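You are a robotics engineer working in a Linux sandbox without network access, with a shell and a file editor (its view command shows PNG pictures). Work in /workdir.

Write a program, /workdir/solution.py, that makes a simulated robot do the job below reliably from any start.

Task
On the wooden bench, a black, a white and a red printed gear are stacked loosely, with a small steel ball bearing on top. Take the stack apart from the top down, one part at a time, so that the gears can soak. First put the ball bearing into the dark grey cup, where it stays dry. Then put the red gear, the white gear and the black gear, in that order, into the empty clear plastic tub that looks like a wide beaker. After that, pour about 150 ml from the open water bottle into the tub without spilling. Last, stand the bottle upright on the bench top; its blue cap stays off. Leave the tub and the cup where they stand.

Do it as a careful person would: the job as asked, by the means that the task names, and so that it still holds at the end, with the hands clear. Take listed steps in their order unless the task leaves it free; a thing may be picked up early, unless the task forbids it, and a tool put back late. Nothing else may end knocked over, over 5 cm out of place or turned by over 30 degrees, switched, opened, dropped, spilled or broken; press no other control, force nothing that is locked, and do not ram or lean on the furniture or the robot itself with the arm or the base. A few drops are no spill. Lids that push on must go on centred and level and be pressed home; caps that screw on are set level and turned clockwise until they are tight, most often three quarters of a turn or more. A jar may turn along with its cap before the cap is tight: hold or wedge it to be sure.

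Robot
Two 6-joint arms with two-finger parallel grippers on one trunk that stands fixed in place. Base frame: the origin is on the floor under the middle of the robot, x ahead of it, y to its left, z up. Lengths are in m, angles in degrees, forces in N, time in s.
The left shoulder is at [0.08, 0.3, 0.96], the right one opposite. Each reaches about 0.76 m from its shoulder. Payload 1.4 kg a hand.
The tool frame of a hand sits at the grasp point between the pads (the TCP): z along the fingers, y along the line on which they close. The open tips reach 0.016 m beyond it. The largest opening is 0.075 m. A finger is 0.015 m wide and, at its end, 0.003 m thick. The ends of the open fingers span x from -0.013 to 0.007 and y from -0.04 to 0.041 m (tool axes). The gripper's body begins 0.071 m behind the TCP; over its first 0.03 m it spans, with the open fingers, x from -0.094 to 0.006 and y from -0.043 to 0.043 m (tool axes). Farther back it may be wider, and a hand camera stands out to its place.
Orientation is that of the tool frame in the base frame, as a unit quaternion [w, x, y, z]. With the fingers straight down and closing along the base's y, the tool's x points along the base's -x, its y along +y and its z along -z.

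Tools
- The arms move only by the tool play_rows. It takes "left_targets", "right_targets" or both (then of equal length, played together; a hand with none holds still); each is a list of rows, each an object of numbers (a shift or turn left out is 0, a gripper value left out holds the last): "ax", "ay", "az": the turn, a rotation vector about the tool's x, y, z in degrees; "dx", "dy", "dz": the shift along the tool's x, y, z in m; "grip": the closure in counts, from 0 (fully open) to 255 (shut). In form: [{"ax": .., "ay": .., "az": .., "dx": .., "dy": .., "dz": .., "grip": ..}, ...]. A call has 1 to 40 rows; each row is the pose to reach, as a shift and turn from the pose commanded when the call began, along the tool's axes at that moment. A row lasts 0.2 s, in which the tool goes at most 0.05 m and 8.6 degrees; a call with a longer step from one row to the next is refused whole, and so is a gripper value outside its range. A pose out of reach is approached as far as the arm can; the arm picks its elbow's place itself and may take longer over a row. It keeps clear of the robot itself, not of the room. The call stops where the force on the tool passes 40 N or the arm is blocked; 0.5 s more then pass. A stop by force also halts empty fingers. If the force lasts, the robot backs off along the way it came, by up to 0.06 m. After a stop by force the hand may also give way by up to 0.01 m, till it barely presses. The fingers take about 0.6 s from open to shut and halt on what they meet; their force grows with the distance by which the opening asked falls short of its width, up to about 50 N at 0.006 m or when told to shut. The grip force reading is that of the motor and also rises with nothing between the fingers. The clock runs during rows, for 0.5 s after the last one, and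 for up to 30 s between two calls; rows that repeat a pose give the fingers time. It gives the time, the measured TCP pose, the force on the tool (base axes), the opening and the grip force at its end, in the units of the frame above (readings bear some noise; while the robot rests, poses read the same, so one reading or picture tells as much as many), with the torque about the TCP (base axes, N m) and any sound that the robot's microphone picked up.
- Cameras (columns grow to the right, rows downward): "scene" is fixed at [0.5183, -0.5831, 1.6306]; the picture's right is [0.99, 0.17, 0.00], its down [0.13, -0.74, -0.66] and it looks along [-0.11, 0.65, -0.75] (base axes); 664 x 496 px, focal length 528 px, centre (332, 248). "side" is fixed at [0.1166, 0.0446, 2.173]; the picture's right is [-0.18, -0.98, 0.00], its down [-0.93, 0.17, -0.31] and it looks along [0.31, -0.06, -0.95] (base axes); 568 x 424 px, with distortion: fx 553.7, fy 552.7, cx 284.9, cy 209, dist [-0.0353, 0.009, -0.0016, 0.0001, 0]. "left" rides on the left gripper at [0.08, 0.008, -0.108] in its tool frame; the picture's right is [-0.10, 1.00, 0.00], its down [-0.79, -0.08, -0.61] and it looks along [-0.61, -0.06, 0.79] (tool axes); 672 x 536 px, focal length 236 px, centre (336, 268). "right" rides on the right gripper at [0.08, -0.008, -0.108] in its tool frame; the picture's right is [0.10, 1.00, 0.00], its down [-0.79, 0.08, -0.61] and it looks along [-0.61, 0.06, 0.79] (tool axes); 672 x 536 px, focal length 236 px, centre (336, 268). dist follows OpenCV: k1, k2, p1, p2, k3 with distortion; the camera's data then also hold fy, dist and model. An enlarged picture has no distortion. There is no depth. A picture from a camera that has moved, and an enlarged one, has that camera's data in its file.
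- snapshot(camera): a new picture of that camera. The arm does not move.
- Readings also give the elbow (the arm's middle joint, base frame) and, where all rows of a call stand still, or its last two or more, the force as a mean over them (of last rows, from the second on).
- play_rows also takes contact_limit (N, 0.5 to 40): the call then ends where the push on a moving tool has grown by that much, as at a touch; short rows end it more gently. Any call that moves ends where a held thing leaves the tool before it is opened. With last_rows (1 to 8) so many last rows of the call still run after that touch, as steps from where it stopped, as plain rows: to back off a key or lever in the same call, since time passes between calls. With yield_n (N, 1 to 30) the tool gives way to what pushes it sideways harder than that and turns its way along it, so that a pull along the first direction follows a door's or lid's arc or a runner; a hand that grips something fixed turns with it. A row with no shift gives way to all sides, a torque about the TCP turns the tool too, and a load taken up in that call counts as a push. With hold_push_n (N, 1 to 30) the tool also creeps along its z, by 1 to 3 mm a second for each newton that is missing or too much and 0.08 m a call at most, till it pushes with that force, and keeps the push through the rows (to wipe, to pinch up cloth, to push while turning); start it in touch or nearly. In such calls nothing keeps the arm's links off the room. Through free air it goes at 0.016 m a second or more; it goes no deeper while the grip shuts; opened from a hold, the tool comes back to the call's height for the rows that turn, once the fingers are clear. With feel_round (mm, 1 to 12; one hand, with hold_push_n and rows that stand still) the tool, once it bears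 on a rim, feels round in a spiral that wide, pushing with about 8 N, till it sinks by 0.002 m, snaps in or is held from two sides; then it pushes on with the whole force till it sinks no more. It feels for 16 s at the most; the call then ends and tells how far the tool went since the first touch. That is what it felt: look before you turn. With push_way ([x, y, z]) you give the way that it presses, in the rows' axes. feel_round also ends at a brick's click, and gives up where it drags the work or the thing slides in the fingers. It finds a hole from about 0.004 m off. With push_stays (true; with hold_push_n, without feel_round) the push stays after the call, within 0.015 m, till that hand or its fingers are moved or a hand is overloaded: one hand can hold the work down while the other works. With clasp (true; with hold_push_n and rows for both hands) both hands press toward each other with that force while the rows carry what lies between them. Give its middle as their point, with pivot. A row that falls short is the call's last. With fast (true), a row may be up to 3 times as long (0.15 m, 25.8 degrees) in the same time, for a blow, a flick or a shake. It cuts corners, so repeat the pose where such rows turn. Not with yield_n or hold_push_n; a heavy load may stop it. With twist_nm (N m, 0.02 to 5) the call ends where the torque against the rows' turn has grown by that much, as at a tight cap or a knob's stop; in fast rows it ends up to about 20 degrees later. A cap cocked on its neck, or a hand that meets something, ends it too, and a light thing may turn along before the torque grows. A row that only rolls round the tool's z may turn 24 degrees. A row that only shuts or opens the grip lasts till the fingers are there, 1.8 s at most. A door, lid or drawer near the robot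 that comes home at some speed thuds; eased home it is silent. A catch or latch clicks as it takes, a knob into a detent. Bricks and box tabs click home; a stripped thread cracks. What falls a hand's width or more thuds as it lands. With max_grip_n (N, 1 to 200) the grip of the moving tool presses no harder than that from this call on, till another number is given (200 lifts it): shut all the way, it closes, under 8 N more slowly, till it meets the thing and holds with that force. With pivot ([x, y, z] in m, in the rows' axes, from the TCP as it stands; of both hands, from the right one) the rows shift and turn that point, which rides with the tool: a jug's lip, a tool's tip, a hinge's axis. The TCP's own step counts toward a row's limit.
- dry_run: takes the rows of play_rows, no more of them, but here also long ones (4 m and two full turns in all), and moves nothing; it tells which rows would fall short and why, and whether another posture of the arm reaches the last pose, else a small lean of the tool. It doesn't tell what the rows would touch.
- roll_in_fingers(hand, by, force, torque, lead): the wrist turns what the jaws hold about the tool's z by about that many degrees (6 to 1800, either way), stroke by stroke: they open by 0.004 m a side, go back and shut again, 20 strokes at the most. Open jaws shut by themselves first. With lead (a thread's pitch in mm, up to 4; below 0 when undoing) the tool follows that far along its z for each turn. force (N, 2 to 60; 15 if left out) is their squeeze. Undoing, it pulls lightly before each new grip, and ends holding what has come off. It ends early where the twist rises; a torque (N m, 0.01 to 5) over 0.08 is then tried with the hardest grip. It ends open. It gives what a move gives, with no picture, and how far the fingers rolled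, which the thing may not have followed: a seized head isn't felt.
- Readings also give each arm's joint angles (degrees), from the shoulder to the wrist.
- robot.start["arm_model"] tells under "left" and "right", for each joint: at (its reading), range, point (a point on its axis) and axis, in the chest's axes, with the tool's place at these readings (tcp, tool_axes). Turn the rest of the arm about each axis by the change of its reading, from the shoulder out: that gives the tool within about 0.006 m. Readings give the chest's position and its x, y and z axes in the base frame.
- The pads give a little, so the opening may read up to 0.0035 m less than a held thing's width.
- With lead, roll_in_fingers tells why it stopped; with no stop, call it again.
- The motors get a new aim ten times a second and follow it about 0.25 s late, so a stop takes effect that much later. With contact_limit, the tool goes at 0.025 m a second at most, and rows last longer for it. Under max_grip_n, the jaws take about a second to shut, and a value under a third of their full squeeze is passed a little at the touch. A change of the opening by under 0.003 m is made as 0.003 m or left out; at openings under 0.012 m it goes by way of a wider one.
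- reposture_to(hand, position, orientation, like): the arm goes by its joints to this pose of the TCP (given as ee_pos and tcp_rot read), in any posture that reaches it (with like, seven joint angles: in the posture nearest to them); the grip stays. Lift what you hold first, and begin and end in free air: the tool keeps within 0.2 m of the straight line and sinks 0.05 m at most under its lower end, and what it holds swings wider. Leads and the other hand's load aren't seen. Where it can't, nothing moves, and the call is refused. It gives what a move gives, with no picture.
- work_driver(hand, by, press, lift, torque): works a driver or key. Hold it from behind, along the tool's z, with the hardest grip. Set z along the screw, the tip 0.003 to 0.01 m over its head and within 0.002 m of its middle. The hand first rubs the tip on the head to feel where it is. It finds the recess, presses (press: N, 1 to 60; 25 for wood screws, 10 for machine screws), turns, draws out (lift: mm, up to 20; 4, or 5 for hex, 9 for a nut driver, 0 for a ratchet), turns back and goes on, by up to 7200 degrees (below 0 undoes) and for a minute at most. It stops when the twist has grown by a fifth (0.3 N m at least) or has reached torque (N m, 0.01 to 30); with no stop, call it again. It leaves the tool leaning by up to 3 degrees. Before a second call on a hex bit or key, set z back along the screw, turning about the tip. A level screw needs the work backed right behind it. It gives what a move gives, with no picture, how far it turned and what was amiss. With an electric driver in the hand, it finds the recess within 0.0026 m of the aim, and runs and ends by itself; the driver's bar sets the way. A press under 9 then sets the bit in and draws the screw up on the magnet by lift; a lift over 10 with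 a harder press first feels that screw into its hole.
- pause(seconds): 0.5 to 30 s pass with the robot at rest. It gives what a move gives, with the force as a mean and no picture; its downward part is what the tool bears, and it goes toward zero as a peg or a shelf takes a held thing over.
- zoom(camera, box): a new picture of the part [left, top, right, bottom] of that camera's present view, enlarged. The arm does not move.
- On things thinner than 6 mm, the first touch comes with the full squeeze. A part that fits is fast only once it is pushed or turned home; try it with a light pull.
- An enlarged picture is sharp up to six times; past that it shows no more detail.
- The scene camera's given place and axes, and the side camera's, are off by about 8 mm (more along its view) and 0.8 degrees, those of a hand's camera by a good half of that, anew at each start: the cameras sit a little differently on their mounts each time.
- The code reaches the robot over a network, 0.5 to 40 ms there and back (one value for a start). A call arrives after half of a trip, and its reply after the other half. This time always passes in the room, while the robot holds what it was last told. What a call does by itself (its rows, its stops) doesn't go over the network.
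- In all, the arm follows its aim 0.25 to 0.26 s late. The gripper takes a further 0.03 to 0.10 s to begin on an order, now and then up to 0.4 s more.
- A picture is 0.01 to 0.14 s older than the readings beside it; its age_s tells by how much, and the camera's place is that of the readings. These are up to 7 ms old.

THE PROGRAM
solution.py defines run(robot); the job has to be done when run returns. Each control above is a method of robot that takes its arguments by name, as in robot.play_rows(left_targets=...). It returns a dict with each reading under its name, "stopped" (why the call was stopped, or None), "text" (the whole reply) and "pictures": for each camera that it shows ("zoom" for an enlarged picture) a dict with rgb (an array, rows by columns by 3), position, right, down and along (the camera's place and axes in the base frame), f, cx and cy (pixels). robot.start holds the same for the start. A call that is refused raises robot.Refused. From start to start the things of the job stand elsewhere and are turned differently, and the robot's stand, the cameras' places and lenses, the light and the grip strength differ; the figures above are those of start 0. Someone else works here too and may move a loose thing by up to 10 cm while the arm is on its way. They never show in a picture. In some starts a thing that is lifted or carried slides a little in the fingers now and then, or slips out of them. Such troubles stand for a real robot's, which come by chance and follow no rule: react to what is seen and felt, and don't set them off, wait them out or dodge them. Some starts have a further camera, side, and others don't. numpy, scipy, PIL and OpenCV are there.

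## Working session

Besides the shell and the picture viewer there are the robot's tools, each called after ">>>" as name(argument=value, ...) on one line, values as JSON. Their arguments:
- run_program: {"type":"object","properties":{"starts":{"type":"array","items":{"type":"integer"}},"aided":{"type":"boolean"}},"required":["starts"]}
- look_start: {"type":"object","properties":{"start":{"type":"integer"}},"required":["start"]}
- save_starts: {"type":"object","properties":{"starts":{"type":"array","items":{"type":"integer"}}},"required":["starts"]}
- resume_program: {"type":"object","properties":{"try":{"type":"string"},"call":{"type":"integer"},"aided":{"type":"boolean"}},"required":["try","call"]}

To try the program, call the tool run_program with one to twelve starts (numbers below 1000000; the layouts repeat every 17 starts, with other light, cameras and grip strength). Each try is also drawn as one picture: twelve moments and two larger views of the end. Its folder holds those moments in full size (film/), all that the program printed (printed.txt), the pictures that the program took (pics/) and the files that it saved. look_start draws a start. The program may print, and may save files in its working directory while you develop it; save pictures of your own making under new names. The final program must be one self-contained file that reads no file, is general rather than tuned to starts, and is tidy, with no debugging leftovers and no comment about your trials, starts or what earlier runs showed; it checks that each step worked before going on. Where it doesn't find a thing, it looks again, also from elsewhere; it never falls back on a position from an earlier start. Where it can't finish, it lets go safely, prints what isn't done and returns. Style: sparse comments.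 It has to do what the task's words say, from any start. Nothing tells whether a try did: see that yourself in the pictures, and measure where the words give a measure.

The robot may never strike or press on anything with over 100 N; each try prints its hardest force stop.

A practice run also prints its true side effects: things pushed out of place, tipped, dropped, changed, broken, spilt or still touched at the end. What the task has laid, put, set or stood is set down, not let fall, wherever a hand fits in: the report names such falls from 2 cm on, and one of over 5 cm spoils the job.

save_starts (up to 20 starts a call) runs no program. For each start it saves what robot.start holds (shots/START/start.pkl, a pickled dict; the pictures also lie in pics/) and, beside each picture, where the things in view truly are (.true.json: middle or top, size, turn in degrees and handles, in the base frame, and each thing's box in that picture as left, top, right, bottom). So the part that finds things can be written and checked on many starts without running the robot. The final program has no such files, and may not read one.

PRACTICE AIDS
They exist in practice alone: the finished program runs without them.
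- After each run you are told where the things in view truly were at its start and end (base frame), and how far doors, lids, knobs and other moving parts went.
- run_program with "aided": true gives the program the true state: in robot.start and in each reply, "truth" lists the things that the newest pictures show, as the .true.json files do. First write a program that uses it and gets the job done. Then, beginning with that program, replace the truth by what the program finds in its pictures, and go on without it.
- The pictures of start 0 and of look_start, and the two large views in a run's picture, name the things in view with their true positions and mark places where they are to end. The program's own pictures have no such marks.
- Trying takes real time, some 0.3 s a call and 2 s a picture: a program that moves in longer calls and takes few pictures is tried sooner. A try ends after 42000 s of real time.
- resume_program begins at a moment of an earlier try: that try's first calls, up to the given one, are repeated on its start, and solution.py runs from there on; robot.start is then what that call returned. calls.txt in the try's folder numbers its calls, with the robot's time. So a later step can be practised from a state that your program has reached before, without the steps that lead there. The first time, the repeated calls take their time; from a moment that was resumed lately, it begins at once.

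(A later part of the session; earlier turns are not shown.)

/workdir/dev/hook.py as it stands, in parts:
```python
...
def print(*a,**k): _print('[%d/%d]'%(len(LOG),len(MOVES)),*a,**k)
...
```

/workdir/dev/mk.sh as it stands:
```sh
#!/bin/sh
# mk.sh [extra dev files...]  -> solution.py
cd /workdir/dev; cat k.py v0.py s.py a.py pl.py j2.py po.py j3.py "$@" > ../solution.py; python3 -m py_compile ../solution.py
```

```bash
cd /workdir; cat solution.py; wc -l dev/*.py | tail -80
```

```text
import numpy as np
def run(robot):
    for k in range(40):
        r = robot.pause(seconds=1.0 if k < 14 else 4.0)
        r = robot.snapshot(camera="scene")
        t = {x['name']: x for x in r['truth']}
        g = t.get('black printed gear'); w = t.get('white printed gear'); u = t.get('clear soak tub')
        print('%.0f' % r['clock'], *[(np.round(np.array(x['centre']) * 1000, 1).tolist(), x.get('yaw', x.get('turn')), x.get('tilt')) for x in (g, w, u) if x])
    61 dev/pl.py
    56 dev/pl_d.py
    38 dev/pnp.py
   133 dev/po.py
    73 dev/po_c.py
    95 dev/po_d.py
   129 dev/po_e.py
   133 dev/po_f.py
    20 dev/pr1.py
    32 dev/pr2.py
    32 dev/pr3.py
    12 dev/relook.py
    55 dev/s.py
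    23 dev/shift.py
    12 dev/summ.py
    20 dev/t1.py
    18 dev/t10.py
    14 dev/t11.py
    12 dev/t12.py
    11 dev/t13.py
    22 dev/t14.py
     9 dev/t15.py
    13 dev/t16.py
    24 dev/t17.py
    10 dev/t18.py
    16 dev/t19.py
    29 dev/t2.py
     8 dev/t20.py
    11 dev/t21.py
    21 dev/t22.py
    13 dev/t23.py
    26 dev/t24.py
    27 dev/t25.py
    14 dev/t26.py
    15 dev/t27.py
    11 dev/t28.py
    12 dev/t29.py
    22 dev/t3.py
    24 dev/t30.py
    25 dev/t31.py
    12 dev/t32.py
    18 dev/t33.py
    12 dev/t34.py
    24 dev/t35.py
    19 dev/t36.py
    19 dev/t36b.py
    12 dev/t37.py
    19 dev/t38.py
    12 dev/t39.py
    13 dev/t4.py
    13 dev/t40.py
     5 dev/t41.py
    16 dev/t42.py
    17 dev/t43.py
    17 dev/t44.py
    24 dev/t45.py
    13 dev/t46.py
     8 dev/t47.py
    18 dev/t48.py
    15 dev/t49.py
    33 dev/t5.py
    20 dev/t50.py
    13 dev/t51.py
     7 dev/t52.py
    13 dev/t53.py
     5 dev/t54.py
    12 dev/t55.py
     9 dev/t56.py
    14 dev/t57.py
    13 dev/t58.py
     6 dev/t59.py
    13 dev/t6.py
    18 dev/t60.py
     9 dev/t61.py
     9 dev/t62.py
     5 dev/t7.py
    22 dev/t8.py
    13 dev/t9.py
   180 dev/v0.py
  6685 total
```

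>>> resume_program(try="036_start256", call=259, aided=true)

```text
start 256: the program crashed; ended at 384 s after 2 calls; force stops 0; side effects: gear black does not stay where it was left; picture: runs/037_start256/film.png
truly, at the start (base frame, m): ball bearing middle [0.54, 0.07, 0.907], turned -90.0 degrees; grey bead cup middle [0.506, 0.191, 0.888], turned 105.0 degrees; red printed gear middle [0.54, 0.07, 0.894], turned -90.0 degrees; clear soak tub middle [0.442, -0.042, 0.888], turned -91.0 degrees; white printed gear middle [0.54, 0.07, 0.874], turned -90.0 degrees; black printed gear middle [0.54, 0.07, 0.857], turned -90.0 degrees; distilled water bottle middle [0.504, -0.189, 0.944], turned 80.0 degrees; finishing bench top top [0.68, 0.21, 0.85], turned -90.0 degrees; lid middle [0.6, -0.28, 0.858], turned -90.0 degrees; support scrap middle [0.695, 0.223, 0.86], turned -97.0 degrees; sponge middle [0.73, 0.34, 0.866]; grey printed cover plate middle [0.73, -0.295, 0.86], turned 0.0 degrees; yellow scrap tray middle [0.725, 0.215, 0.87], turned 0.0 degrees; support scrap middle [0.725, 0.215, 0.86], turned -88.0 degrees; pliers middle [0.718, -0.452, 0.858], turned -82.0 degrees; tools drawer middle [0.623, 0.46, 0.652], slid to 0.0 (shut 0.0, open 0.38)
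truly, at the end (base frame, m): ball bearing middle [0.521, 0.183, 0.857], turned -148.0 degrees; grey bead cup middle [0.506, 0.191, 0.888], turned 105.0 degrees; red printed gear middle [0.46, -0.056, 0.864], turned 84.0 degrees; clear soak tub middle [0.448, -0.044, 0.888], turned -85.0 degrees; white printed gear middle [0.452, -0.018, 0.879], turned -7.0 degrees; black printed gear middle [0.448, -0.057, 0.891], turned -83.0 degrees; distilled water bottle middle [0.507, -0.185, 0.944], turned 86.0 degrees; finishing bench top top [0.68, 0.21, 0.85], turned -90.0 degrees; lid middle [0.6, -0.28, 0.858], turned -90.0 degrees
truly, parts that move: tools drawer slides from 0 (shut) to 380 (open) mm: 0 at the start, 0 to 0 on the way, 0 at the end; brass insert of the grey block slides from 0 (shut) to 6 (open) mm: 0 at the start, 0 to 0 on the way, 0 at the end; brass insert of the green block slides from 0 (shut) to 6 (open) mm: 0 at the start, 0 to 0 on the way, 0 at the end; brass insert of the white block slides from 0 (shut) to 6 (open) mm: 0 at the start, 0 to 0 on the way, 0 at the end
Traceback (most recent call last):
  File "solution.py", line 8, in run
    print('%.0f' % r['clock'], *[(np.round(np.array(x['centre']) * 1000, 1).tolist(), x.get('yaw', x.get('turn')), x.get('tilt')) for x in (g, w, u) if x])
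                   ~^^^^^^^^^
KeyError: 'clock'
```

```bash
cd /workdir/dev; cat j2.py
```

```text
PARKED = {"left": (np.array([0.28, 0.4, 1.0]), facing(10, 20)), "right": (np.array([0.28, -0.4, 1.0]), facing(-10, 20))}


class Bench:
    """Knows where the things stand, as the scene camera sees them; each arm adds its own offset."""

    def __init__(self, robot):
        self.robot, self.scene = robot, Scene(robot)
        self.arms = [Arm(robot, "left"), Arm(robot, "right")]
        self.at, self.fits, self.done, self.pile = {}, {}, {}, {}
        self.stack = self.surprise = None
        self.poured, self.setbacks, self.rng = 0.0, 0, np.random.default_rng(0)

    def other(self, arm):
        return self.arms[arm is self.arms[0]]

    def best(self, scores):
        """The best of some choices; after setbacks, one of the next best."""
        return np.argmax(scores + 0.0015 * self.setbacks * self.rng.normal(size=len(scores)))

    # -- free space

    def posts(self, arm, skip=()):
        """The bench, the low and the tall clutter at its back, and the job's things."""
        back = 0.6 if self.stack is None else self.stack[0] + 0.13
        posts = [(0.6, 0, 5, BENCH), (back + 5, 0, 5, BENCH + 0.045), (back + 5.13, 0, 5, BENCH + 0.35)]
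        posts += [(x, y, r, z + h) for name, (x, y, z) in self.at.items() if name not in skip for r, h in SIZES[name]]
        return posts + np.insert(arm.offset, 2, 0)

    def room(self, arm, q, skip=(), opening=None, within=(), loaded=True):
        """Free space round the arm at many postures. The fingers may come close to the things within."""
        other, balls = self.other(arm), arm.balls(q) if loaded else arm_balls(arm.side, q)
        fingers = place(*tool_pose(arm.side, q), finger_points(opening or arm.width()))
        return np.min([gap_to_posts(*balls, self.posts(arm, skip)),
                       gap_to_balls(*balls, *other.balls(other.posture())) - 0.06,
                       gap_to_posts(fingers, 0, self.posts(arm, (*skip, *within))[1 if within else 0:])], 0)

    def rate_poses(self, arm, p, R, **options):
        """Scores choices of a row of poses by their free space and by the joints' reserve."""
        q, margin = arm.joints(p, R)
        room, margin = self.room(arm, q, loaded=False, **options).min(-1), margin.min(-1)
        return np.minimum(room, 0.02) + 5 * np.minimum(room - 0.008, 0) + 0.001 * np.minimum(margin, 10) - (margin < 0)

    def travel(self, arm, p, R, pace=1.0):
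        q = np.clip(arm.joints(p, R)[0], LOW - 3, HIGH + 3)
        path = route(arm.side, arm.posture(), q, lambda q: self.room(arm, q), 0.025)
        if not path or norm(tool_pose(arm.side, q)[0] - p) > 0.02:
            raise Trouble(f"no way for the {arm.side} arm")
        arm.follow(np.concatenate([line(a, b, 1.0) for a, b in zip(path, path[1:])]), pace)

    def draw_back(self, arm):
        """Frees the fingers and takes them out of a tight place."""
        if arm.way_out:
            (opening, p, R), arm.way_out = arm.way_out, None
            if 0.004 < arm.width() < opening - 0.003:
                arm.grip(opening)
            arm.slide(np.r_[p[:2], max(p[2], arm.pose()[0][2])], R, 0.5)

    def rise(self, arm):
        """Takes a hand straight up, leaning no more than it must, and back over things that aren't known yet."""
        p, R = arm.pose()
        stops = np.linspace(p, [*p[:2], BENCH + 0.22], 30)
        q, margin = arm.joints(stops[:, None], R @ turn(1, -np.arange(60)))
        arm.follow(q[np.arange(30), np.argmax(np.minimum(margin, 2), 1)], 0.5)
        p, R = PARKED[arm.side]
        arm.slide(np.r_[p[:2], BENCH + 0.22], R)

    def park(self, arm):
        self.draw_back(arm)
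        (p, R), arm.lean = PARKED[arm.side], np.eye(3)
        if norm(arm.pose()[0] - p) > 0.03:
            self.travel(arm, p, R)

    def watch(self, arm, point, elevation, bearing, rate=None):
        """Brings a hand's camera to a free place from which it looks at a point, best along this bearing."""
        aside, lowered, flatter, distance = choices(np.arange(-70, 71, 10), [0, 6], [0, 4, 8, 12], [0.34, 0.38, 0.42, 0.46])
        R, point = facing(bearing + aside, 82 - elevation + flatter - lowered), point + arm.offset
        eye = point - distance[:, None] * (turn(2, bearing + aside) @ turn(1, elevation - flatter))[..., 0]
        p = eye - R @ arm.eye
        score = self.rate_poses(arm, p[:, None], R[:, None]) - 0.001 * (lowered + flatter) - 0.0003 * np.abs(aside)
        sight = np.linspace(eye, point, 12, axis=1)[:, :-2]
        score += np.minimum(gap_to_posts(sight, 0, self.posts(arm, ("tub",))[1:]), 0.05) - 0.03 * distance
        i = self.best(score + (rate(p, R) if rate else 0))
        if not arm.home:
            arm.grip(OPEN)
        self.travel(arm, p[i], R[i], 0.7 if arm.home else 1.0)

    # -- finding

    def spot(self, camera, name, guess, reach):
        """Fits a thing near a guess and on its level. Gives the fit's score and the foot."""
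        shape, guess = SHAPES[name], guess + camera.offset
        view = camera.look(guess + shape.middle * UP, 1.3 * shape.size + reach)
        lean = 1.0 if camera is self.scene else 3.0
        fit, foot = on_level(view, shape, guess, reach, 0.012 * lean, lean)
        return (fit if self.plausible(name, foot - camera.offset, view) else 0.0), foot - camera.offset

    def plausible(self, name, foot, view):
        """Rules out the clutter, and parts that are far from the stack or seen in or through a vessel."""
        if foot[0] > (0.77 if self.stack is None else self.stack[0] + 0.18):
            return False
        if name not in PARTS:
            return True
        if self.stack is not None and norm(foot - self.stack) > 0.33:
            return False
        for vessel in INSIDE:
            if norm(np.cross(self.at[vessel] + 0.055 * UP - view.eye, unit(foot - view.eye))) < 0.7 * SIZES[vessel][0][0]:
                return False
        return all(norm((foot - self.at[n])[:2]) > SIZES[n][0][0] for n in self.at if n not in PARTS)

    def hunt(self, camera, name):
        """The likeliest places of a thing in all that a camera sees."""
        middle = self.at.get(name, np.array([0.55, 0, BENCH])) * [1, 1, 0] + BENCH * UP + camera.offset
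        if name == "bearing":
            views = (camera.look(middle + [x, y, 0], 0.11) for x, y in zip(*choices((0, -0.15, 0.15), (0, 0.17, -0.17))))
        else:
            views = [camera.look(middle, 10)]
        z = middle[2] + (0 if name == "bearing" else LEVEL.get(name, 0))
        for view in views:
            feet = [foot - camera.offset for foot in search(view, SHAPES[name], z, 8)]
            yield from [foot for foot in feet if self.plausible(name, foot, view)][:1 if name == "bearing" else 3]

    def cameras(self, arms, point):
        """The scene camera, then the hands' cameras from where they are and from above the point."""
        yield self.scene
        for arm in arms:
            if arm.home:
                yield arm
            for elevation, aside in ((55, 0), (40, 35)):
                self.watch(arm, point, elevation, bearing_of(point - shoulder(arm.side)) + aside)
                yield arm
            if not arm.home:
                self.park(arm)

    def find(self, name, guesses=(), arms=None):
        """Finds a thing where it is expected, else anywhere in view, else from elsewhere."""
        guesses = [self.at[name], *guesses] if name in self.at else list(guesses)
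        point = guesses[0] if guesses else np.array([0.53, 0.15 if name == "cup" else -0.12, BENCH])
        sure, best = SURE_FIT[name] + 0.04 * min(self.setbacks, 2), (0.0, None)
        good = max(sure, 0.7 * self.fits.get(name, 0.4))
        for camera in self.cameras(arms or self.arms[::1 if point[1] > 0 else -1], point):
            for places, reach in ((guesses, 0.02), (self.hunt(camera, name), 0.008)):
                for guess in places:
                    best = max(best, self.spot(camera, name, guess, reach), key=lambda found: found[0])
                    if best[0] > max(good, 0.3):
                        break
                if best[0] > good:
                    break
            if best[0] > sure:
                break
        if best[0] < 0.75 * SURE_FIT[name]:
            raise Trouble(f"the {name} can't be found")
        self.fits[name], self.at[name] = best
        if camera is not self.scene and not camera.home:
            self.park(camera)

    def astray(self, part, vessel, arms):
        """Tells whether a part that should be in a vessel is plainly seen outside it, and notes where."""
        for camera in self.cameras(arms, self.at[vessel]):
            for guess in self.hunt(camera, part):
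                fit, foot = self.spot(camera, part, guess, 0.008)
                if fit > 0.3:
                    self.at[part] = foot
                    return True
        return False

    def survey(self):
        """Finds all that is still needed or may be in the way."""
        for name in ("bottle", "tub", "cup"):
            self.find(name)
        gears = [name for name in ("red", "white", "black") if name not in self.done]
        if gears:
            self.find(gears[0])
            top = self.at[gears[0]] * [1, 1, 0] + BENCH * UP
            self.stack = top if self.stack is None else self.stack
            for name in gears[1:]:
                beneath = top + LEVEL.get(name, 0) * UP
                if name not in self.at or norm(self.at[name] - beneath) < 0.005:
                    self.at[name] = beneath
                else:
                    self.at[name] = max((self.spot(self.scene, name, guess, 0.01) for guess in (self.at[name], beneath)),
                                        key=lambda found: found[0])[1]
            if "bearing" not in self.done:
                self.find("bearing", [self.at["red"] + 0.02 * UP])
        if self.surprise:
            (arm, name, foot), self.surprise = self.surprise, None
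            if name in self.at and norm(foot - self.at[name]) < 0.06:
                arm.offset = foot - self.at[name]

    def sight(self, arm, name, reach, **options):
        """Measures a thing with a hand's camera. A small surprise is the arm's offset, a large one a move."""
        foot = arm.measure(SHAPES[name], self.at[name] + arm.offset, reach, **options)
        if foot is None:
            raise Lost(f"the {arm.side} camera doesn't see the {name}")
        if norm(foot - self.at[name] - arm.offset) > (0.025 if arm.offset[:2].any() else 0.045):
            self.at[name], self.surprise = foot - arm.offset, (arm, name, foot)
            raise Moved(f"the {name} isn't where it was expected")
        arm.offset, self.surprise = foot - self.at[name], None
        return foot
```

```bash
cd /workdir/dev; cat po.py j3.py
```

```text
# ---------------------------------------------------------------- pouring

WANTED, ENOUGH, ML_PER_DEGREE, LAST_TIP = 150, 130, 17, 106
LEVELS = np.arange(0.016, 0.0581, 0.0005)
Look = namedtuple("Look", "wall inside fit")


def volume(level):
    """The water (ml) that stands this high round the three gears."""
    return np.interp(level, [0.003, 0.023, 0.04, 0.06], [0, 76, 133, 240])


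def water_line(now, before):
    """The height and the strength of the clearest line that is new on the tub's wall."""
    rise = np.minimum(now.wall, now.wall - before.wall)
    strength = (rise / (1 + np.abs(rise))).mean(1)
    return LEVELS[3:-3][np.argmax(strength)], strength.max() - np.median(strength)


def changed(now, before):
    return np.mean(np.abs(now.inside - before.inside) > 0.08)


class Pour:
    """Tips the bottle over the tub while the other hand's camera watches."""

    def __init__(self, arm, watcher, tub, gap, way, spin, hold, poured):
        self.arm, self.watcher, self.tub, self.gap = arm, watcher, tub, gap
        self.way, self.spin, self.hold, self.poured = way, spin, hold, poured
        self.tip, self.seen = 0.0, None

    def poses(self, tips):
        return pour_path(self.tub, self.gap, self.way, self.spin, self.hold, tips)

    def rate_views(self, p, R):
        """Scores poses of the watching hand by their distance from the pouring arm and by their sight of the neck."""
        poses = self.poses([0, 30, 60, 90])
        balls, radii = self.arm.balls(self.arm.joints(*poses)[0])
        mine = arm_balls(self.watcher.side, self.watcher.joints(p, R)[0])
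        room = gap_to_balls(*mine, balls.reshape(-1, 3), np.tile(radii, 4))
        tcp, tool = poses[0][2], poses[1][2]
        neck = tcp + tool @ self.hold[1].T @ (NECK - self.hold[0])
        sight = neck + np.linspace(0.02, 0.08, 4)[:, None] * unit(p + R @ self.watcher.eye - neck)[:, None]
        clear = gap_to_balls(sight, np.zeros(4), place(tcp, tool, PALM[:, :3]), PALM[:, 3])
        return 3 * np.minimum(room, 0.085) + np.minimum(clear, 0.016)

    def tip_to(self, tip, pace, gain=1.0):
        p, R = self.poses(np.linspace(self.tip, tip, int(abs(tip - self.tip) / 2) + 2)[1:])
        self.tip = tip
        self.arm.follow(self.arm.joints(p, R)[0], pace, gain)

    def aim(self):
        """Tips the bottle part way and corrects its pose till its neck is seen where it belongs over the tub."""
        seen = False
        for tip, reach, trust in ((42, 0.05, 0.8), (53, 0.02, 0.6), (66, 0.012, 0.0)):
            self.tip_to(tip, 0.5)
            reach = reach if seen or not trust else 0.05
            p, tool = self.arm.pose()
            R = tool @ self.hold[1].T
            neck = self.seen + p + R @ (NECK - self.hold[0]) - self.tub
            view = self.watcher.look(neck - 0.02 * R[:, 2], 0.05 + reach)
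            found, axes, fit = locate(view, SHAPES["neck" if trust else "collar"], neck, R, reach, 0.008, 1 + 5 * trust)
            if fit > 0.14:
                ray, sure = unit(found - view.eye), np.interp(fit, [0.15, 0.3], [0.2, 0.5])
                found = view.eye + ray * (sure * norm(found - view.eye) + (1 - sure) * norm(neck - view.eye))
                R = rotation(trust * np.degrees(np.cross(R[:, 2], axes[:, 2]))) @ R
                self.hold = self.hold[0], R.T @ tool
                self.tub, seen = p + R @ (NECK - self.hold[0]) - (found - self.seen), True
        if not seen:
            raise Lost("the bottle's neck isn't seen over the tub")
        self.tip_to(72, 0.5)

    def look(self):
        """How the colour of the tub's far wall changes with height, the fine detail of its inside, and its outline's fit."""
        view = self.watcher.look(self.seen + 0.045 * UP, 0.085)
        R = turn(2, bearing_of(view.eye - self.seen))
        wall = np.array([ring(inner_radius("tub", z), z, 100, 260, 90)[0] for z in LEVELS])
        inside = np.array([ring(share * inner_radius("tub", z), z, n=120)[0]
                           for share, z in zip(*choices((0.5, 0.75, 1), np.arange(0.003, 0.05, 0.003)))])
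        warm, light = (view.sample(view.layer(name, 1.2), place(self.seen, R, wall)) for name in ("warm", "light"))
        fine, broad = (view.sample(view.layer("light", blur), place(self.seen, R, inside)) for blur in (1.5, 6))
        inside = (fine - broad) * np.minimum(np.exp(broad - np.nanmedian(broad)), 1)
        fit = SHAPES["tub"].rate(view, self.seen[None] + SHAPES["tub"].middle * UP, np.eye(3)[None], 0.002)[0]
        return Look(np.nan_to_num((warm[6:] - warm[:-6]) * (light[6:] - light[:-6] < 0.55) / 0.15), inside, fit)

    def stream(self, onset):
        """Tips on till enough has run out, going by the tip since the first splash and by the rising water line."""
        looks = 2 * [self.look()]
        while self.poured < WANTED - 4 and self.tip < LAST_TIP:
            step = 0.8 if self.poured else 1.2
            self.tip_to(self.tip + step, 1.0, 0.25)
            looks.append(self.look())
            splashing, (level, strength) = changed(looks[-1], looks[-2]) > 0.02, water_line(looks[-1], looks[-3])
            if not self.poured and splashing:
                onset = min(onset, self.tip + 0.7)
            elif not self.poured and strength < 0.22:
                onset = LAST_TIP
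            self.poured += ML_PER_DEGREE * np.clip(self.tip - onset, 0, step)
            if self.tip > onset or strength > 0.22:
                onset, error = min(onset, self.tip), volume(level + 0.005) - self.poured
                if abs(error) < np.interp(strength, [0.17, 0.3], [45, 150]):
                    self.poured += np.clip(4 * (strength - 0.07), 0, 0.6) * error

    def gauge(self, dry):
        """Reads how much is in the tub once the water has calmed."""
        lines = []
        for seconds in (2.5, 0.5, 0.6):
            self.arm.robot.pause(seconds=seconds)
            look = self.look()
            lines.append(water_line(look, dry))
        level, strength = np.median(lines, axis=0)
        if strength > 0.15:
            return volume(level)
        return self.poured if changed(look, dry) > 0.06 else 0.0

    def fill(self):
        self.tip_to(74, 0.5, 0.25)
        dry, onset = self.look(), LAST_TIP
        if dry.fit < 0.08 and not self.poured:
            raise Lost("the tub isn't under the bottle")
        while True:
            self.stream(onset)
            top = self.tip
            self.tip_to(top - 10, 1.3, 0.25)
            self.poured = self.gauge(dry)
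            if self.poured > ENOUGH:
                return
            if top >= LAST_TIP:
                raise Trouble(f"only {self.poured:.0f} ml have run out")
            self.tip_to(top - 3, 0.5, 0.25)
            onset = top - 1.3 if self.poured else LAST_TIP


# ---------------------------------------------------------------- the job

ASIDE, TILT = choices(np.arange(-80, 81, 5), np.arange(20, 56, 2.5))
AHEAD = {"cup": (-0.001, 0.006, 0.011, 0.014), "tub": (0.013, 0.013, 0.013, 0.013)}
BEST_TILT = {"cup": 25, "tub": 38}
BOTTLE_SAG = np.array([0, 1.4, 1.7, 2.8, 0, 0])


def slant_cost(part, dip):
    """The price of letting go with the part's far edge dipped by so many degrees."""
    if part == "bearing":
        return 0.0002 * np.abs(dip)
    return 0.0004 * np.abs(dip) + 0.003 * np.abs(dip - np.clip(dip, 0, 11 if part == "white" else 0))


class Job(Bench):

    def rest(self, vessel):
        """How high a vessel is filled with parts."""
        return 0.004 + sum(SIZES[name][0][1] for name, into in self.done.items() if into == vessel)

    def release_spots(self, part, vessel, R, middle):
        """The TCP's places from the vessel's foot for letting go of a part whose middle is held so, and the part's falls.

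        The fingers get deepest with the part at the far wall, which also steadies the pile.
        """
        (radius, height), rest = SIZES[part][0], self.rest(vessel)
        wall = inner_radius(vessel, rest) - radius
        ahead = np.interp(norm(R[:, :2, 2]), [0.34, 0.5, 0.64, 0.77], AHEAD[vessel])[:, None] * unit(R[..., 2] * [1, 1, 0])
        goal = self.pile.get(vessel, ahead)
        if vessel in self.pile and norm(goal) > wall - 0.007:
            goal = unit(goal) * wall
        spots = goal + (rest + height / 2) * UP - (R @ middle[..., None])[..., 0]
        fall = deepest(vessel, place(spots * [1, 1, 0], R, finger_points(2 * radius + 0.003))) - spots[:, 2]
        return spots + np.maximum(fall - 0.005, -0.008)[:, None] * UP, fall

    def rate_releases(self, arm, part, vessel, R, middle):
        spots, fall = self.release_spots(part, vessel, R, middle)
        stops = self.at[vessel] + arm.offset + np.stack([spots, spots * [1, 1, 0] + 0.135 * UP], 1)
        R = R[:, None] @ turn(1, [0, -9])
        score = self.rate_poses(arm, stops, R, opening=2 * SIZES[part][0][0] + 0.004, within=(vessel,), skip=(part,))
        return score - np.maximum(fall, -0.007) - 5 * np.maximum(fall - 0.04, 0)

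    def plan_release(self, arm, part, vessel, middle, gripped):
        """The tool axes, as they will be read, that keep the part as flat as it lay when the axes read gripped."""
        tilt = np.degrees(np.arccos(-gripped[2, 2]))
        straight = bearing_of(self.at[vessel] - shoulder(arm.side))
        tilts = np.where(np.abs(TILT - tilt) <= 1.25, tilt, TILT)
        R = turn(2, straight + ASIDE - bearing_of(gripped[:, 2])) @ gripped @ turn(1, tilt - tilts)
        score = self.rate_releases(arm, part, vessel, arm.lean @ R, middle) - slant_cost(part, tilt - tilts)
        i = np.argmax(score - 0.00004 * np.abs(ASIDE))
        if score[i] < -0.5:
            raise Trouble(f"the {arm.side} hand doesn't reach the {vessel}")
        return R[i]

    def plan_grasp(self, arm, part, vessel):
        """The tool axes for a grasp after which the part can be laid flat into the vessel."""
        R = facing(bearing_of(self.at[vessel] - shoulder(arm.side)) + ASIDE, TILT - 2.5)
        middle = ((SIZES[part][0][1] / 2 * UP - over(np.zeros(3), part, R, 0))[:, None] @ R)[:, 0]
        later = (self.rate_releases(arm, part, vessel, R, middle) - slant_cost(part, TILT[:, None] - TILT)).max(1)
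        foot = self.at[part] + arm.offset
        pile = [name for name in PARTS if name in self.at and norm((self.at[name] - self.at[part])[:2]) < 0.03]
        R = facing(bearing_of(foot - shoulder(arm.side)) + ASIDE, TILT)
        stops = np.stack([over(foot, part, R, up) for up in (0, 0.035, 0.065)], 1)
        score = later + self.rate_poses(arm, stops, R[:, None], opening=GAPE[part], within=pile)
        i = self.best(score - 0.0003 * np.abs(TILT - BEST_TILT[vessel]) - 0.00004 * np.abs(ASIDE))
        return score[i], arm, R[i]

    def close_on(self, arm, name, force, balls):
        """Grips a thing that is covered by these balls."""
        p, R = arm.pose()
        arm.grip(0, max_grip_n=force)
        self.check_hold(arm, name)
        arm.home, arm.load = (name, p, R), np.c_[(balls[:, :3] - p) @ R, balls[:, 3]]

    def check_hold(self, arm, name):
        if not -0.008 < arm.width() - 2 * SIZES[name][0][0] < 0.002:
            raise Slipped(f"the fingers don't hold the {name}")

    def take(self, arm, part, R):
        """Grips a part and lifts it. Gives its middle in the tool's axes, and these axes as they were read."""
        radius, height = SIZES[part][0]
        arm.grip(GAPE[part])
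        self.travel(arm, over(self.at[part] + arm.offset, part, R, 0.065), R)
        for up, reach in ((0.035, 0.05), (0.014, 0.012), (0, 0.008), (0, 0.006)):
            try:
                if up > 0 or part != "bearing" or R[2, 2] < -0.85:
                    foot = self.sight(arm, part, reach, depth=max(0.012, 0.7 * reach), lean=3.0 if reach > 0.02 else 2.0,
                                      trust=(0.6, 0.6) if part == "bearing" else (0.5, 0))
            except Lost:
                if up > 0:
                    raise
            arm.way_out = GAPE[part], over(foot, part, R, 0.065), R
            miss = arm.settle(over(foot, part, R, up), R, 0.001 if up < 0.02 else 0.003, tries=10 if reach < 0.007 else 3)
        if miss > 0.0035:
            raise Trouble(f"the {arm.side} hand doesn't come to rest at the {part}")
        self.close_on(arm, part, 20, np.r_[foot + height / 2 * UP, radius + 0.003][None])
        _, p, gripped = arm.home
        arm.slide(p + 0.025 * UP, gripped, 0.5)
        arm.slide(arm.way_out[1], gripped, 0.5)
        self.check_hold(arm, part)
        arm.way_out = None
        return (foot + height / 2 * UP - p) @ gripped, arm.lean.T @ gripped

    def see_held(self, arm, part, middle, gripped):
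        """The held part's middle as the hand's camera sees it now."""
        (p, R), half = arm.pose(), SIZES[part][0][1] / 2
        view, axes = arm.look(p + R @ middle, 0.045), arm.read()[1] @ gripped.T
        foot, axes, fit = locate(view, SHAPES[part], p + R @ middle - half * axes[:, 2], axes, 0.006, 0.002, 2.0)
        return (foot + half * axes[:, 2] - p) @ R if fit > 0.3 else middle

    def see_pile(self, arm, vessel, foot):
        """Looks for the topmost gear in a vessel. Gives how far it lies from where it was thought to, if it is seen."""
        inside = [name for name in PARTS[:3] if self.done.get(name) == vessel]
        if not inside:
            return None
        guess = foot + (self.rest(vessel) - SIZES[inside[0]][0][1]) * UP
        view = arm.look(guess + 0.01 * UP, 0.055)
        fit, found = on_level(view, SHAPES[inside[0]], guess, 0.018, 0.004, 2.0)
        if fit < 0.22:
            return None
        off, ahead = (found - foot - self.pile[vessel]) * [1, 1, 0], unit((found - view.eye) * [1, 1, 0])
        if abs(off @ ahead) < 0.001 + 0.004 * len(inside):
            off -= (off @ ahead) * ahead
        self.pile[vessel] = self.pile[vessel] + off
        return norm(off)

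    def stop_over(self, arm, part, vessel, axes, middle, foot, height):
        """The pose at this height over a vessel from which a part goes down clear of the rim."""
        R = arm.lean @ axes
        spot = self.release_spots(part, vessel, R[None], middle)[0][0]
        inward, leaned = np.interp(height - spot[2], [0.01, 0.025], [0.75, 0.5]), R @ turn(1, -np.arange(13))
        p = foot + (inward * (spot + R @ middle) - leaned @ middle) * [1, 1, 0] + height * UP
        i = np.argmax(np.minimum(arm.joints(p, leaned)[1], 8))
        return p[i], leaned[i]

    def come_over(self, arm, part, vessel, middle, gripped):
        """Carries a part to just above its vessel, which is sought anew if it isn't there."""
        for k in range(5):
            axes = self.plan_release(arm, part, vessel, middle, gripped)
            self.travel(arm, *self.stop_over(arm, part, vessel, axes, middle, self.at[vessel] + arm.offset, 0.135), 0.7)
            try:
                foot = self.sight(arm, vessel, 0.04, lean=3.0)
                arm.settle(*self.stop_over(arm, part, vessel, axes, middle, foot, 0.12), 0.0015)
                foot = self.sight(arm, vessel, 0.012, least=0.17 - 0.03 * k)
                if (self.see_pile(arm, vessel, foot) or 0) < 0.008:
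                    return foot, axes
            except Moved:
                continue
            except Lost:
                arm.offset = arm.offset * UP
                self.find(vessel, arms=[arm])
        raise Trouble(f"the {arm.side} hand doesn't get over the {vessel}")

    def put(self, arm, part, vessel, middle, gripped):
        """Lays a part into a vessel and draws the hand out. Gives the vessel's foot."""
        foot, axes = self.come_over(arm, part, vessel, middle, gripped)
        middle, R = self.see_held(arm, part, middle, gripped), arm.lean @ axes
        spot = self.release_spots(part, vessel, R[None], middle)[0][0]
        arm.way_out = 2 * SIZES[part][0][0] + 0.002, *self.stop_over(arm, part, vessel, axes, middle, foot, 0.135)
        arm.settle(*self.stop_over(arm, part, vessel, axes, middle, foot, spot[2] + 0.026), 0.0015, tries=1)
        arm.settle(*self.stop_over(arm, part, vessel, axes, middle, foot, spot[2] + 0.011), 0.001, 0.3, tries=7)
        arm.slide(foot + spot, R, 0.15, gain=0)
        self.check_hold(arm, part)
        self.let_go(arm, 2 * SIZES[part][0][0])
        self.pile[vessel] = (spot + R @ middle) * [1, 1, 0]
        self.draw_back(arm)
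        return foot

    def let_go(self, arm, width):
        """Opens the fingers inside a vessel, higher up where its rim is in their way, and leaves them free of it."""
        for _ in range(6):
            reached = arm.grip(width + 0.005)
            if reached > width + 0.004:
                arm.home, arm.load = None, arm.load[:0]
                arm.grip(reached - 0.0032)
                return
            arm.grip(0, max_grip_n=200)
            p, R = arm.pose()
            arm.slide(p - 0.004 * R[:, 2], R, 0.3, gain=0)
        raise Trouble("the fingers have no room to open")

    def move_part(self, part, vessel):
        """Moves a part into a vessel and makes sure that it is there."""
        if part in self.done:
            return
        self.survey()
        score, arm, R = max((self.plan_grasp(arm, part, vessel) for arm in self.arms), key=lambda plan: plan[0])
        if score < -0.5:
            raise Trouble(f"no arm can take the {part} to the {vessel}")
        held = self.take(arm, part, R)
        home, searchers = self.at.pop(part), []
        try:
            foot = self.put(arm, part, vessel, *held)
            self.done[part] = vessel
            sure = part == "bearing" or self.see_pile(arm, vessel, foot) is not None
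        except Trouble as trouble:
            p, R = arm.pose()
            off = norm((p + R @ held[0] - self.at[vessel] - arm.offset)[:2])
            if off > 0.08 or (arm.home and arm.grip(0) > 0.01):
                self.at[part] = home
                raise
            print(trouble)
            self.done[part], sure = vessel, part == "bearing" and off < 0.02
            searchers = [arm, self.other(arm)] if off > 0.025 else []
            self.pile.setdefault(vessel, np.zeros(3))
        self.recover()
        if not sure and self.astray(part, vessel, searchers):
            del self.done[part]
            raise Trouble(f"the {part} isn't in the {vessel}")

    def plan_bottle(self, arm):
        foot = self.at["bottle"] + arm.offset
        straight = bearing_of(foot - shoulder(arm.side))
        heading, tilt = choices(straight + np.arange(-70, 71, 5), [62, 65, 68, 71, 74])
        R = facing(heading, tilt)
        stops = np.stack([beside(foot, R, back) for back in (0.09, 0.045, 0)] + [beside(foot + 0.11 * UP, R, 0)], 1)
        score = self.rate_poses(arm, stops, R[:, None], opening=OPEN, skip=("bottle",))
        score -= 0.0005 * np.abs(tilt - 68) + 0.00005 * np.abs(heading - straight)
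        i = self.best(score)
        R = facing(0, tilt[i])
        return score[i] + self.plan_pour(arm, (beside(0, R, 0), R))[0], arm, facing(heading[i], tilt[i])

    def take_bottle(self, arm, R):
        """Grips the bottle and lifts it. Gives the tool's pose in the bottle's axes."""
        arm.grip(OPEN)
        self.travel(arm, beside(self.at["bottle"] + arm.offset, R, 0.09) + 0.02 * UP, R)
        for back, reach, trust in ((0.07, 0.04, 0.7), (0.05, 0.012, 0.5), (0.03, 0.01, 0), (0, 0.008, 0)):
            foot = self.sight(arm, "bottle", reach, lean=3.0 if reach > 0.02 else 1.5, trust=(trust, trust), least=0.14)
            arm.way_out = OPEN, beside(foot, R, 0.09), R
            arm.settle(beside(foot, R, back), R, 0.0015 if back < 0.06 else 0.004)
        self.close_on(arm, "bottle", 40, BOTTLE_BALLS + np.r_[foot, 0])
        _, p, R = arm.home
        arm.follow([arm.goal - BOTTLE_SAG], 0.3, gain=0)
        for up in (0.03, 0.11):
            arm.slide(p + up * UP, R, 0.4)
            self.check_hold(arm, "bottle")
        slid = self.slid(arm, "bottle")
        if slid > 0.012:
            raise Slipped("the bottle has slid down in the fingers")
        arm.way_out = None
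        axes = turn(2, -bearing_of(R[:, 2]))
        return axes @ (p - foot) + slid * UP, axes @ R

    def slid(self, arm, name):
        """How far an upright thing has slid down in the fingers. At a hub or a neck their opening tells it."""
        if name in PARTS:
            return 0.012 if arm.width() < 1.5 * SIZES[name][0][0] else 0.0
        if arm.width() < 0.056:
            return np.interp(arm.width(), [0.028, 0.056], [0.078, 0.045])
        (p, R), band, slides = arm.pose(), SHAPES["band"], np.arange(-0.01, 0.05, 0.001)
        fits = band.rate(arm.look(p, 10), p - beside(0, R, 0) + (band.middle - slides[:, None]) * UP, np.eye(3)[None], 0.003)
        return slides[np.argmax(fits)] if fits.max() > 0.2 else 0.0

    def set_down(self, arm):
        """Sets what the hand holds down where it came from, and lets go."""
        name, p, R = arm.home
        here, p = arm.pose()[0], p + self.slid(arm, name) * UP
        top = max(here[2], p[2] + 0.11)
        for stop in (np.r_[here[:2], top], np.r_[p[:2], top])[2 * (norm((here - p)[:2]) < 0.02):]:
            arm.slide(stop, R if stop[0] == p[0] else None, 0.5)
        arm.home, arm.load = None, arm.load[:0]
        if name == "bottle":
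            arm.way_out = OPEN, p + beside(0, R, 0.09) - beside(0, R, 0), R
            arm.settle(p + 0.012 * UP, R, 0.003, tries=2)
            arm.slide(p - 0.004 * UP, R, 0.3)
            arm.follow([arm.goal + 0.6 * BOTTLE_SAG], 0.3, gain=0)
        else:
            arm.way_out = GAPE[name], p + 0.065 * UP, R
            for up, within in ((0.015, 0.003), (0, 0.001)):
                if arm.width() > 0.01:
                    arm.settle(p + up * UP, R, within, tries=2)

    def gap(self):
        """The bearing at which there is most room between the gears and the tub's wall."""
        return bearing_of(-self.pile["tub"])

    def plan_pour(self, arm, hold):
        """The bearing of the pour and the hand's turn about the bottle."""
        s = 1 if arm.side == "right" else -1
        way, spin = choices(s * np.arange(30, 151, 10), s * np.arange(-60, 21, 5))
        tub = self.at["tub"] + arm.offset
        p, R = pour_path(tub, self.gap(), way, spin, hold, [0, 20, 40, 55, 70, 80, 90, 102])
        bottle = place(p, R, (np.r_[BOTTLE_BALLS[:, :3], [1.1 * NECK]] - hold[0]) @ hold[1])
        room = gap_to_posts(bottle[..., :-1, :], BOTTLE_BALLS[:, 3], self.posts(arm, ("bottle", "tub"))).min(-1)
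        margin = arm.joints(p, R)[1].min(-1)
        score = self.rate_poses(arm, p, R, opening=0.063, skip=("bottle", "tub")) + 3 * np.minimum(room - 0.02, 0)
        score += 0.001 * np.minimum(margin, 12) - (bottle[:, -2, -1, 2] - tub[2] - 0.1)
        score -= 0.0001 * np.abs(way - 90 * s) + 0.0002 * np.abs(spin)
        i = np.argmax(score)
        return score[i], way[i], spin[i]

    def water(self):
        """Takes the bottle, pours what is still wanted and stands the bottle down again."""
        if self.poured > ENOUGH:
            return
        self.survey()
        score, arm, R = max(map(self.plan_bottle, self.arms), key=lambda plan: plan[0])
        if score < -0.5:
            raise Trouble("no arm can take the bottle")
        hold = self.take_bottle(arm, R)
        home, watcher = self.at.pop("bottle"), self.other(arm)
        try:
            pour = self.line_up(arm, watcher, hold)
            try:
                pour.aim()
                pour.fill()
            finally:
                self.poured = pour.poured
                pour.tip_to(0, 0.5)
        finally:
            self.at["bottle"] = home
        self.recover()

    def line_up(self, arm, watcher, hold):
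        """Carries the bottle to the tub and brings the other hand's camera to watch."""
        for _ in range(4):
            score, *plan = self.plan_pour(arm, hold)
            if score < -0.5:
                break
            pour = Pour(arm, watcher, self.at["tub"] + arm.offset, self.gap(), *plan, hold, self.poured)
            arm.slide(*(pose[0] for pose in pour.poses([0])), 0.5)
            self.watch(watcher, self.at["tub"] + 0.04 * UP, 42, pour.way + 180, pour.rate_views)
            pour.seen = watcher.measure(SHAPES["tub"], self.at["tub"] + watcher.offset, 0.045, 0.025, 3.5, (1, 1), 0.12)
            if pour.seen is not None:
                self.see_pile(watcher, "tub", pour.seen)
                pour.gap = self.gap()
                return pour
            self.park(watcher)
            self.find("tub", arms=[watcher])
        raise Trouble("the bottle can't be lined up with the tub")

    def check_bottle(self):
        self.recover()
        self.find("bottle")

    def prepare(self):
        for arm in self.arms:
            self.rise(arm)
            self.park(arm)
            arm.find_fingers()

    def recover(self):
        """Sets down what is still held and parks both hands."""
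        for arm in sorted(self.arms, key=lambda arm: bool(arm.home)):
            if arm.home and arm.grip(0) > 0.01:
                self.set_down(arm)
            arm.home, arm.load = None, arm.load[:0]
            self.park(arm)

    def attempt(self, step, *arguments):
        """Runs a step; after trouble the hands let go safely and it begins anew."""
        for self.setbacks in range(7):
            try:
                if self.setbacks:
                    self.recover()
                if self.setbacks < 6:
                    step(*arguments)
                    return True
            except (Trouble, self.robot.Refused) as trouble:
                print(trouble)
        return False


def run(robot):
    job = Job(robot)
    steps = [("get the hands ready", job.prepare),
             ("put the bearing into the cup", job.move_part, "bearing", "cup"),
             *((f"put the {gear} gear into the tub", job.move_part, gear, "tub") for gear in ("red", "white", "black")),
             ("pour the water", job.water), ("stand the bottle upright", job.check_bottle)]
    for i, (_, *step) in enumerate(steps):
        if not job.attempt(*step):
            print("Not done: " + "; ".join(words for words, *_ in steps[i:]))
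            return
    print(f"Done, with about {job.poured:.0f} ml poured.")
```

```bash
cd /workdir; cat > solution.py <<'EOF'
import numpy as np
def run(robot):
    for k in range(30):
        c = robot.pause(seconds=1.0 if k < 14 else 4.0)
        r = robot.snapshot(camera="scene")
        if k == 0:
            print(list(c.keys())); print(r['truth'][0])
        t = {x['name']: x for x in r['truth']}
        out = []
        for n in ('black printed gear', 'white printed gear', 'clear soak tub'):
            x = t.get(n)
            if x:
                p = x.get('centre', x.get('middle'))
                out.append((np.round(np.array(p) * 1000, 1).tolist(), x.get('yaw', x.get('turn')), x.get('tilt')))
        print(c.get('clock'), *out)
EOF
```

```text
(no output)
```

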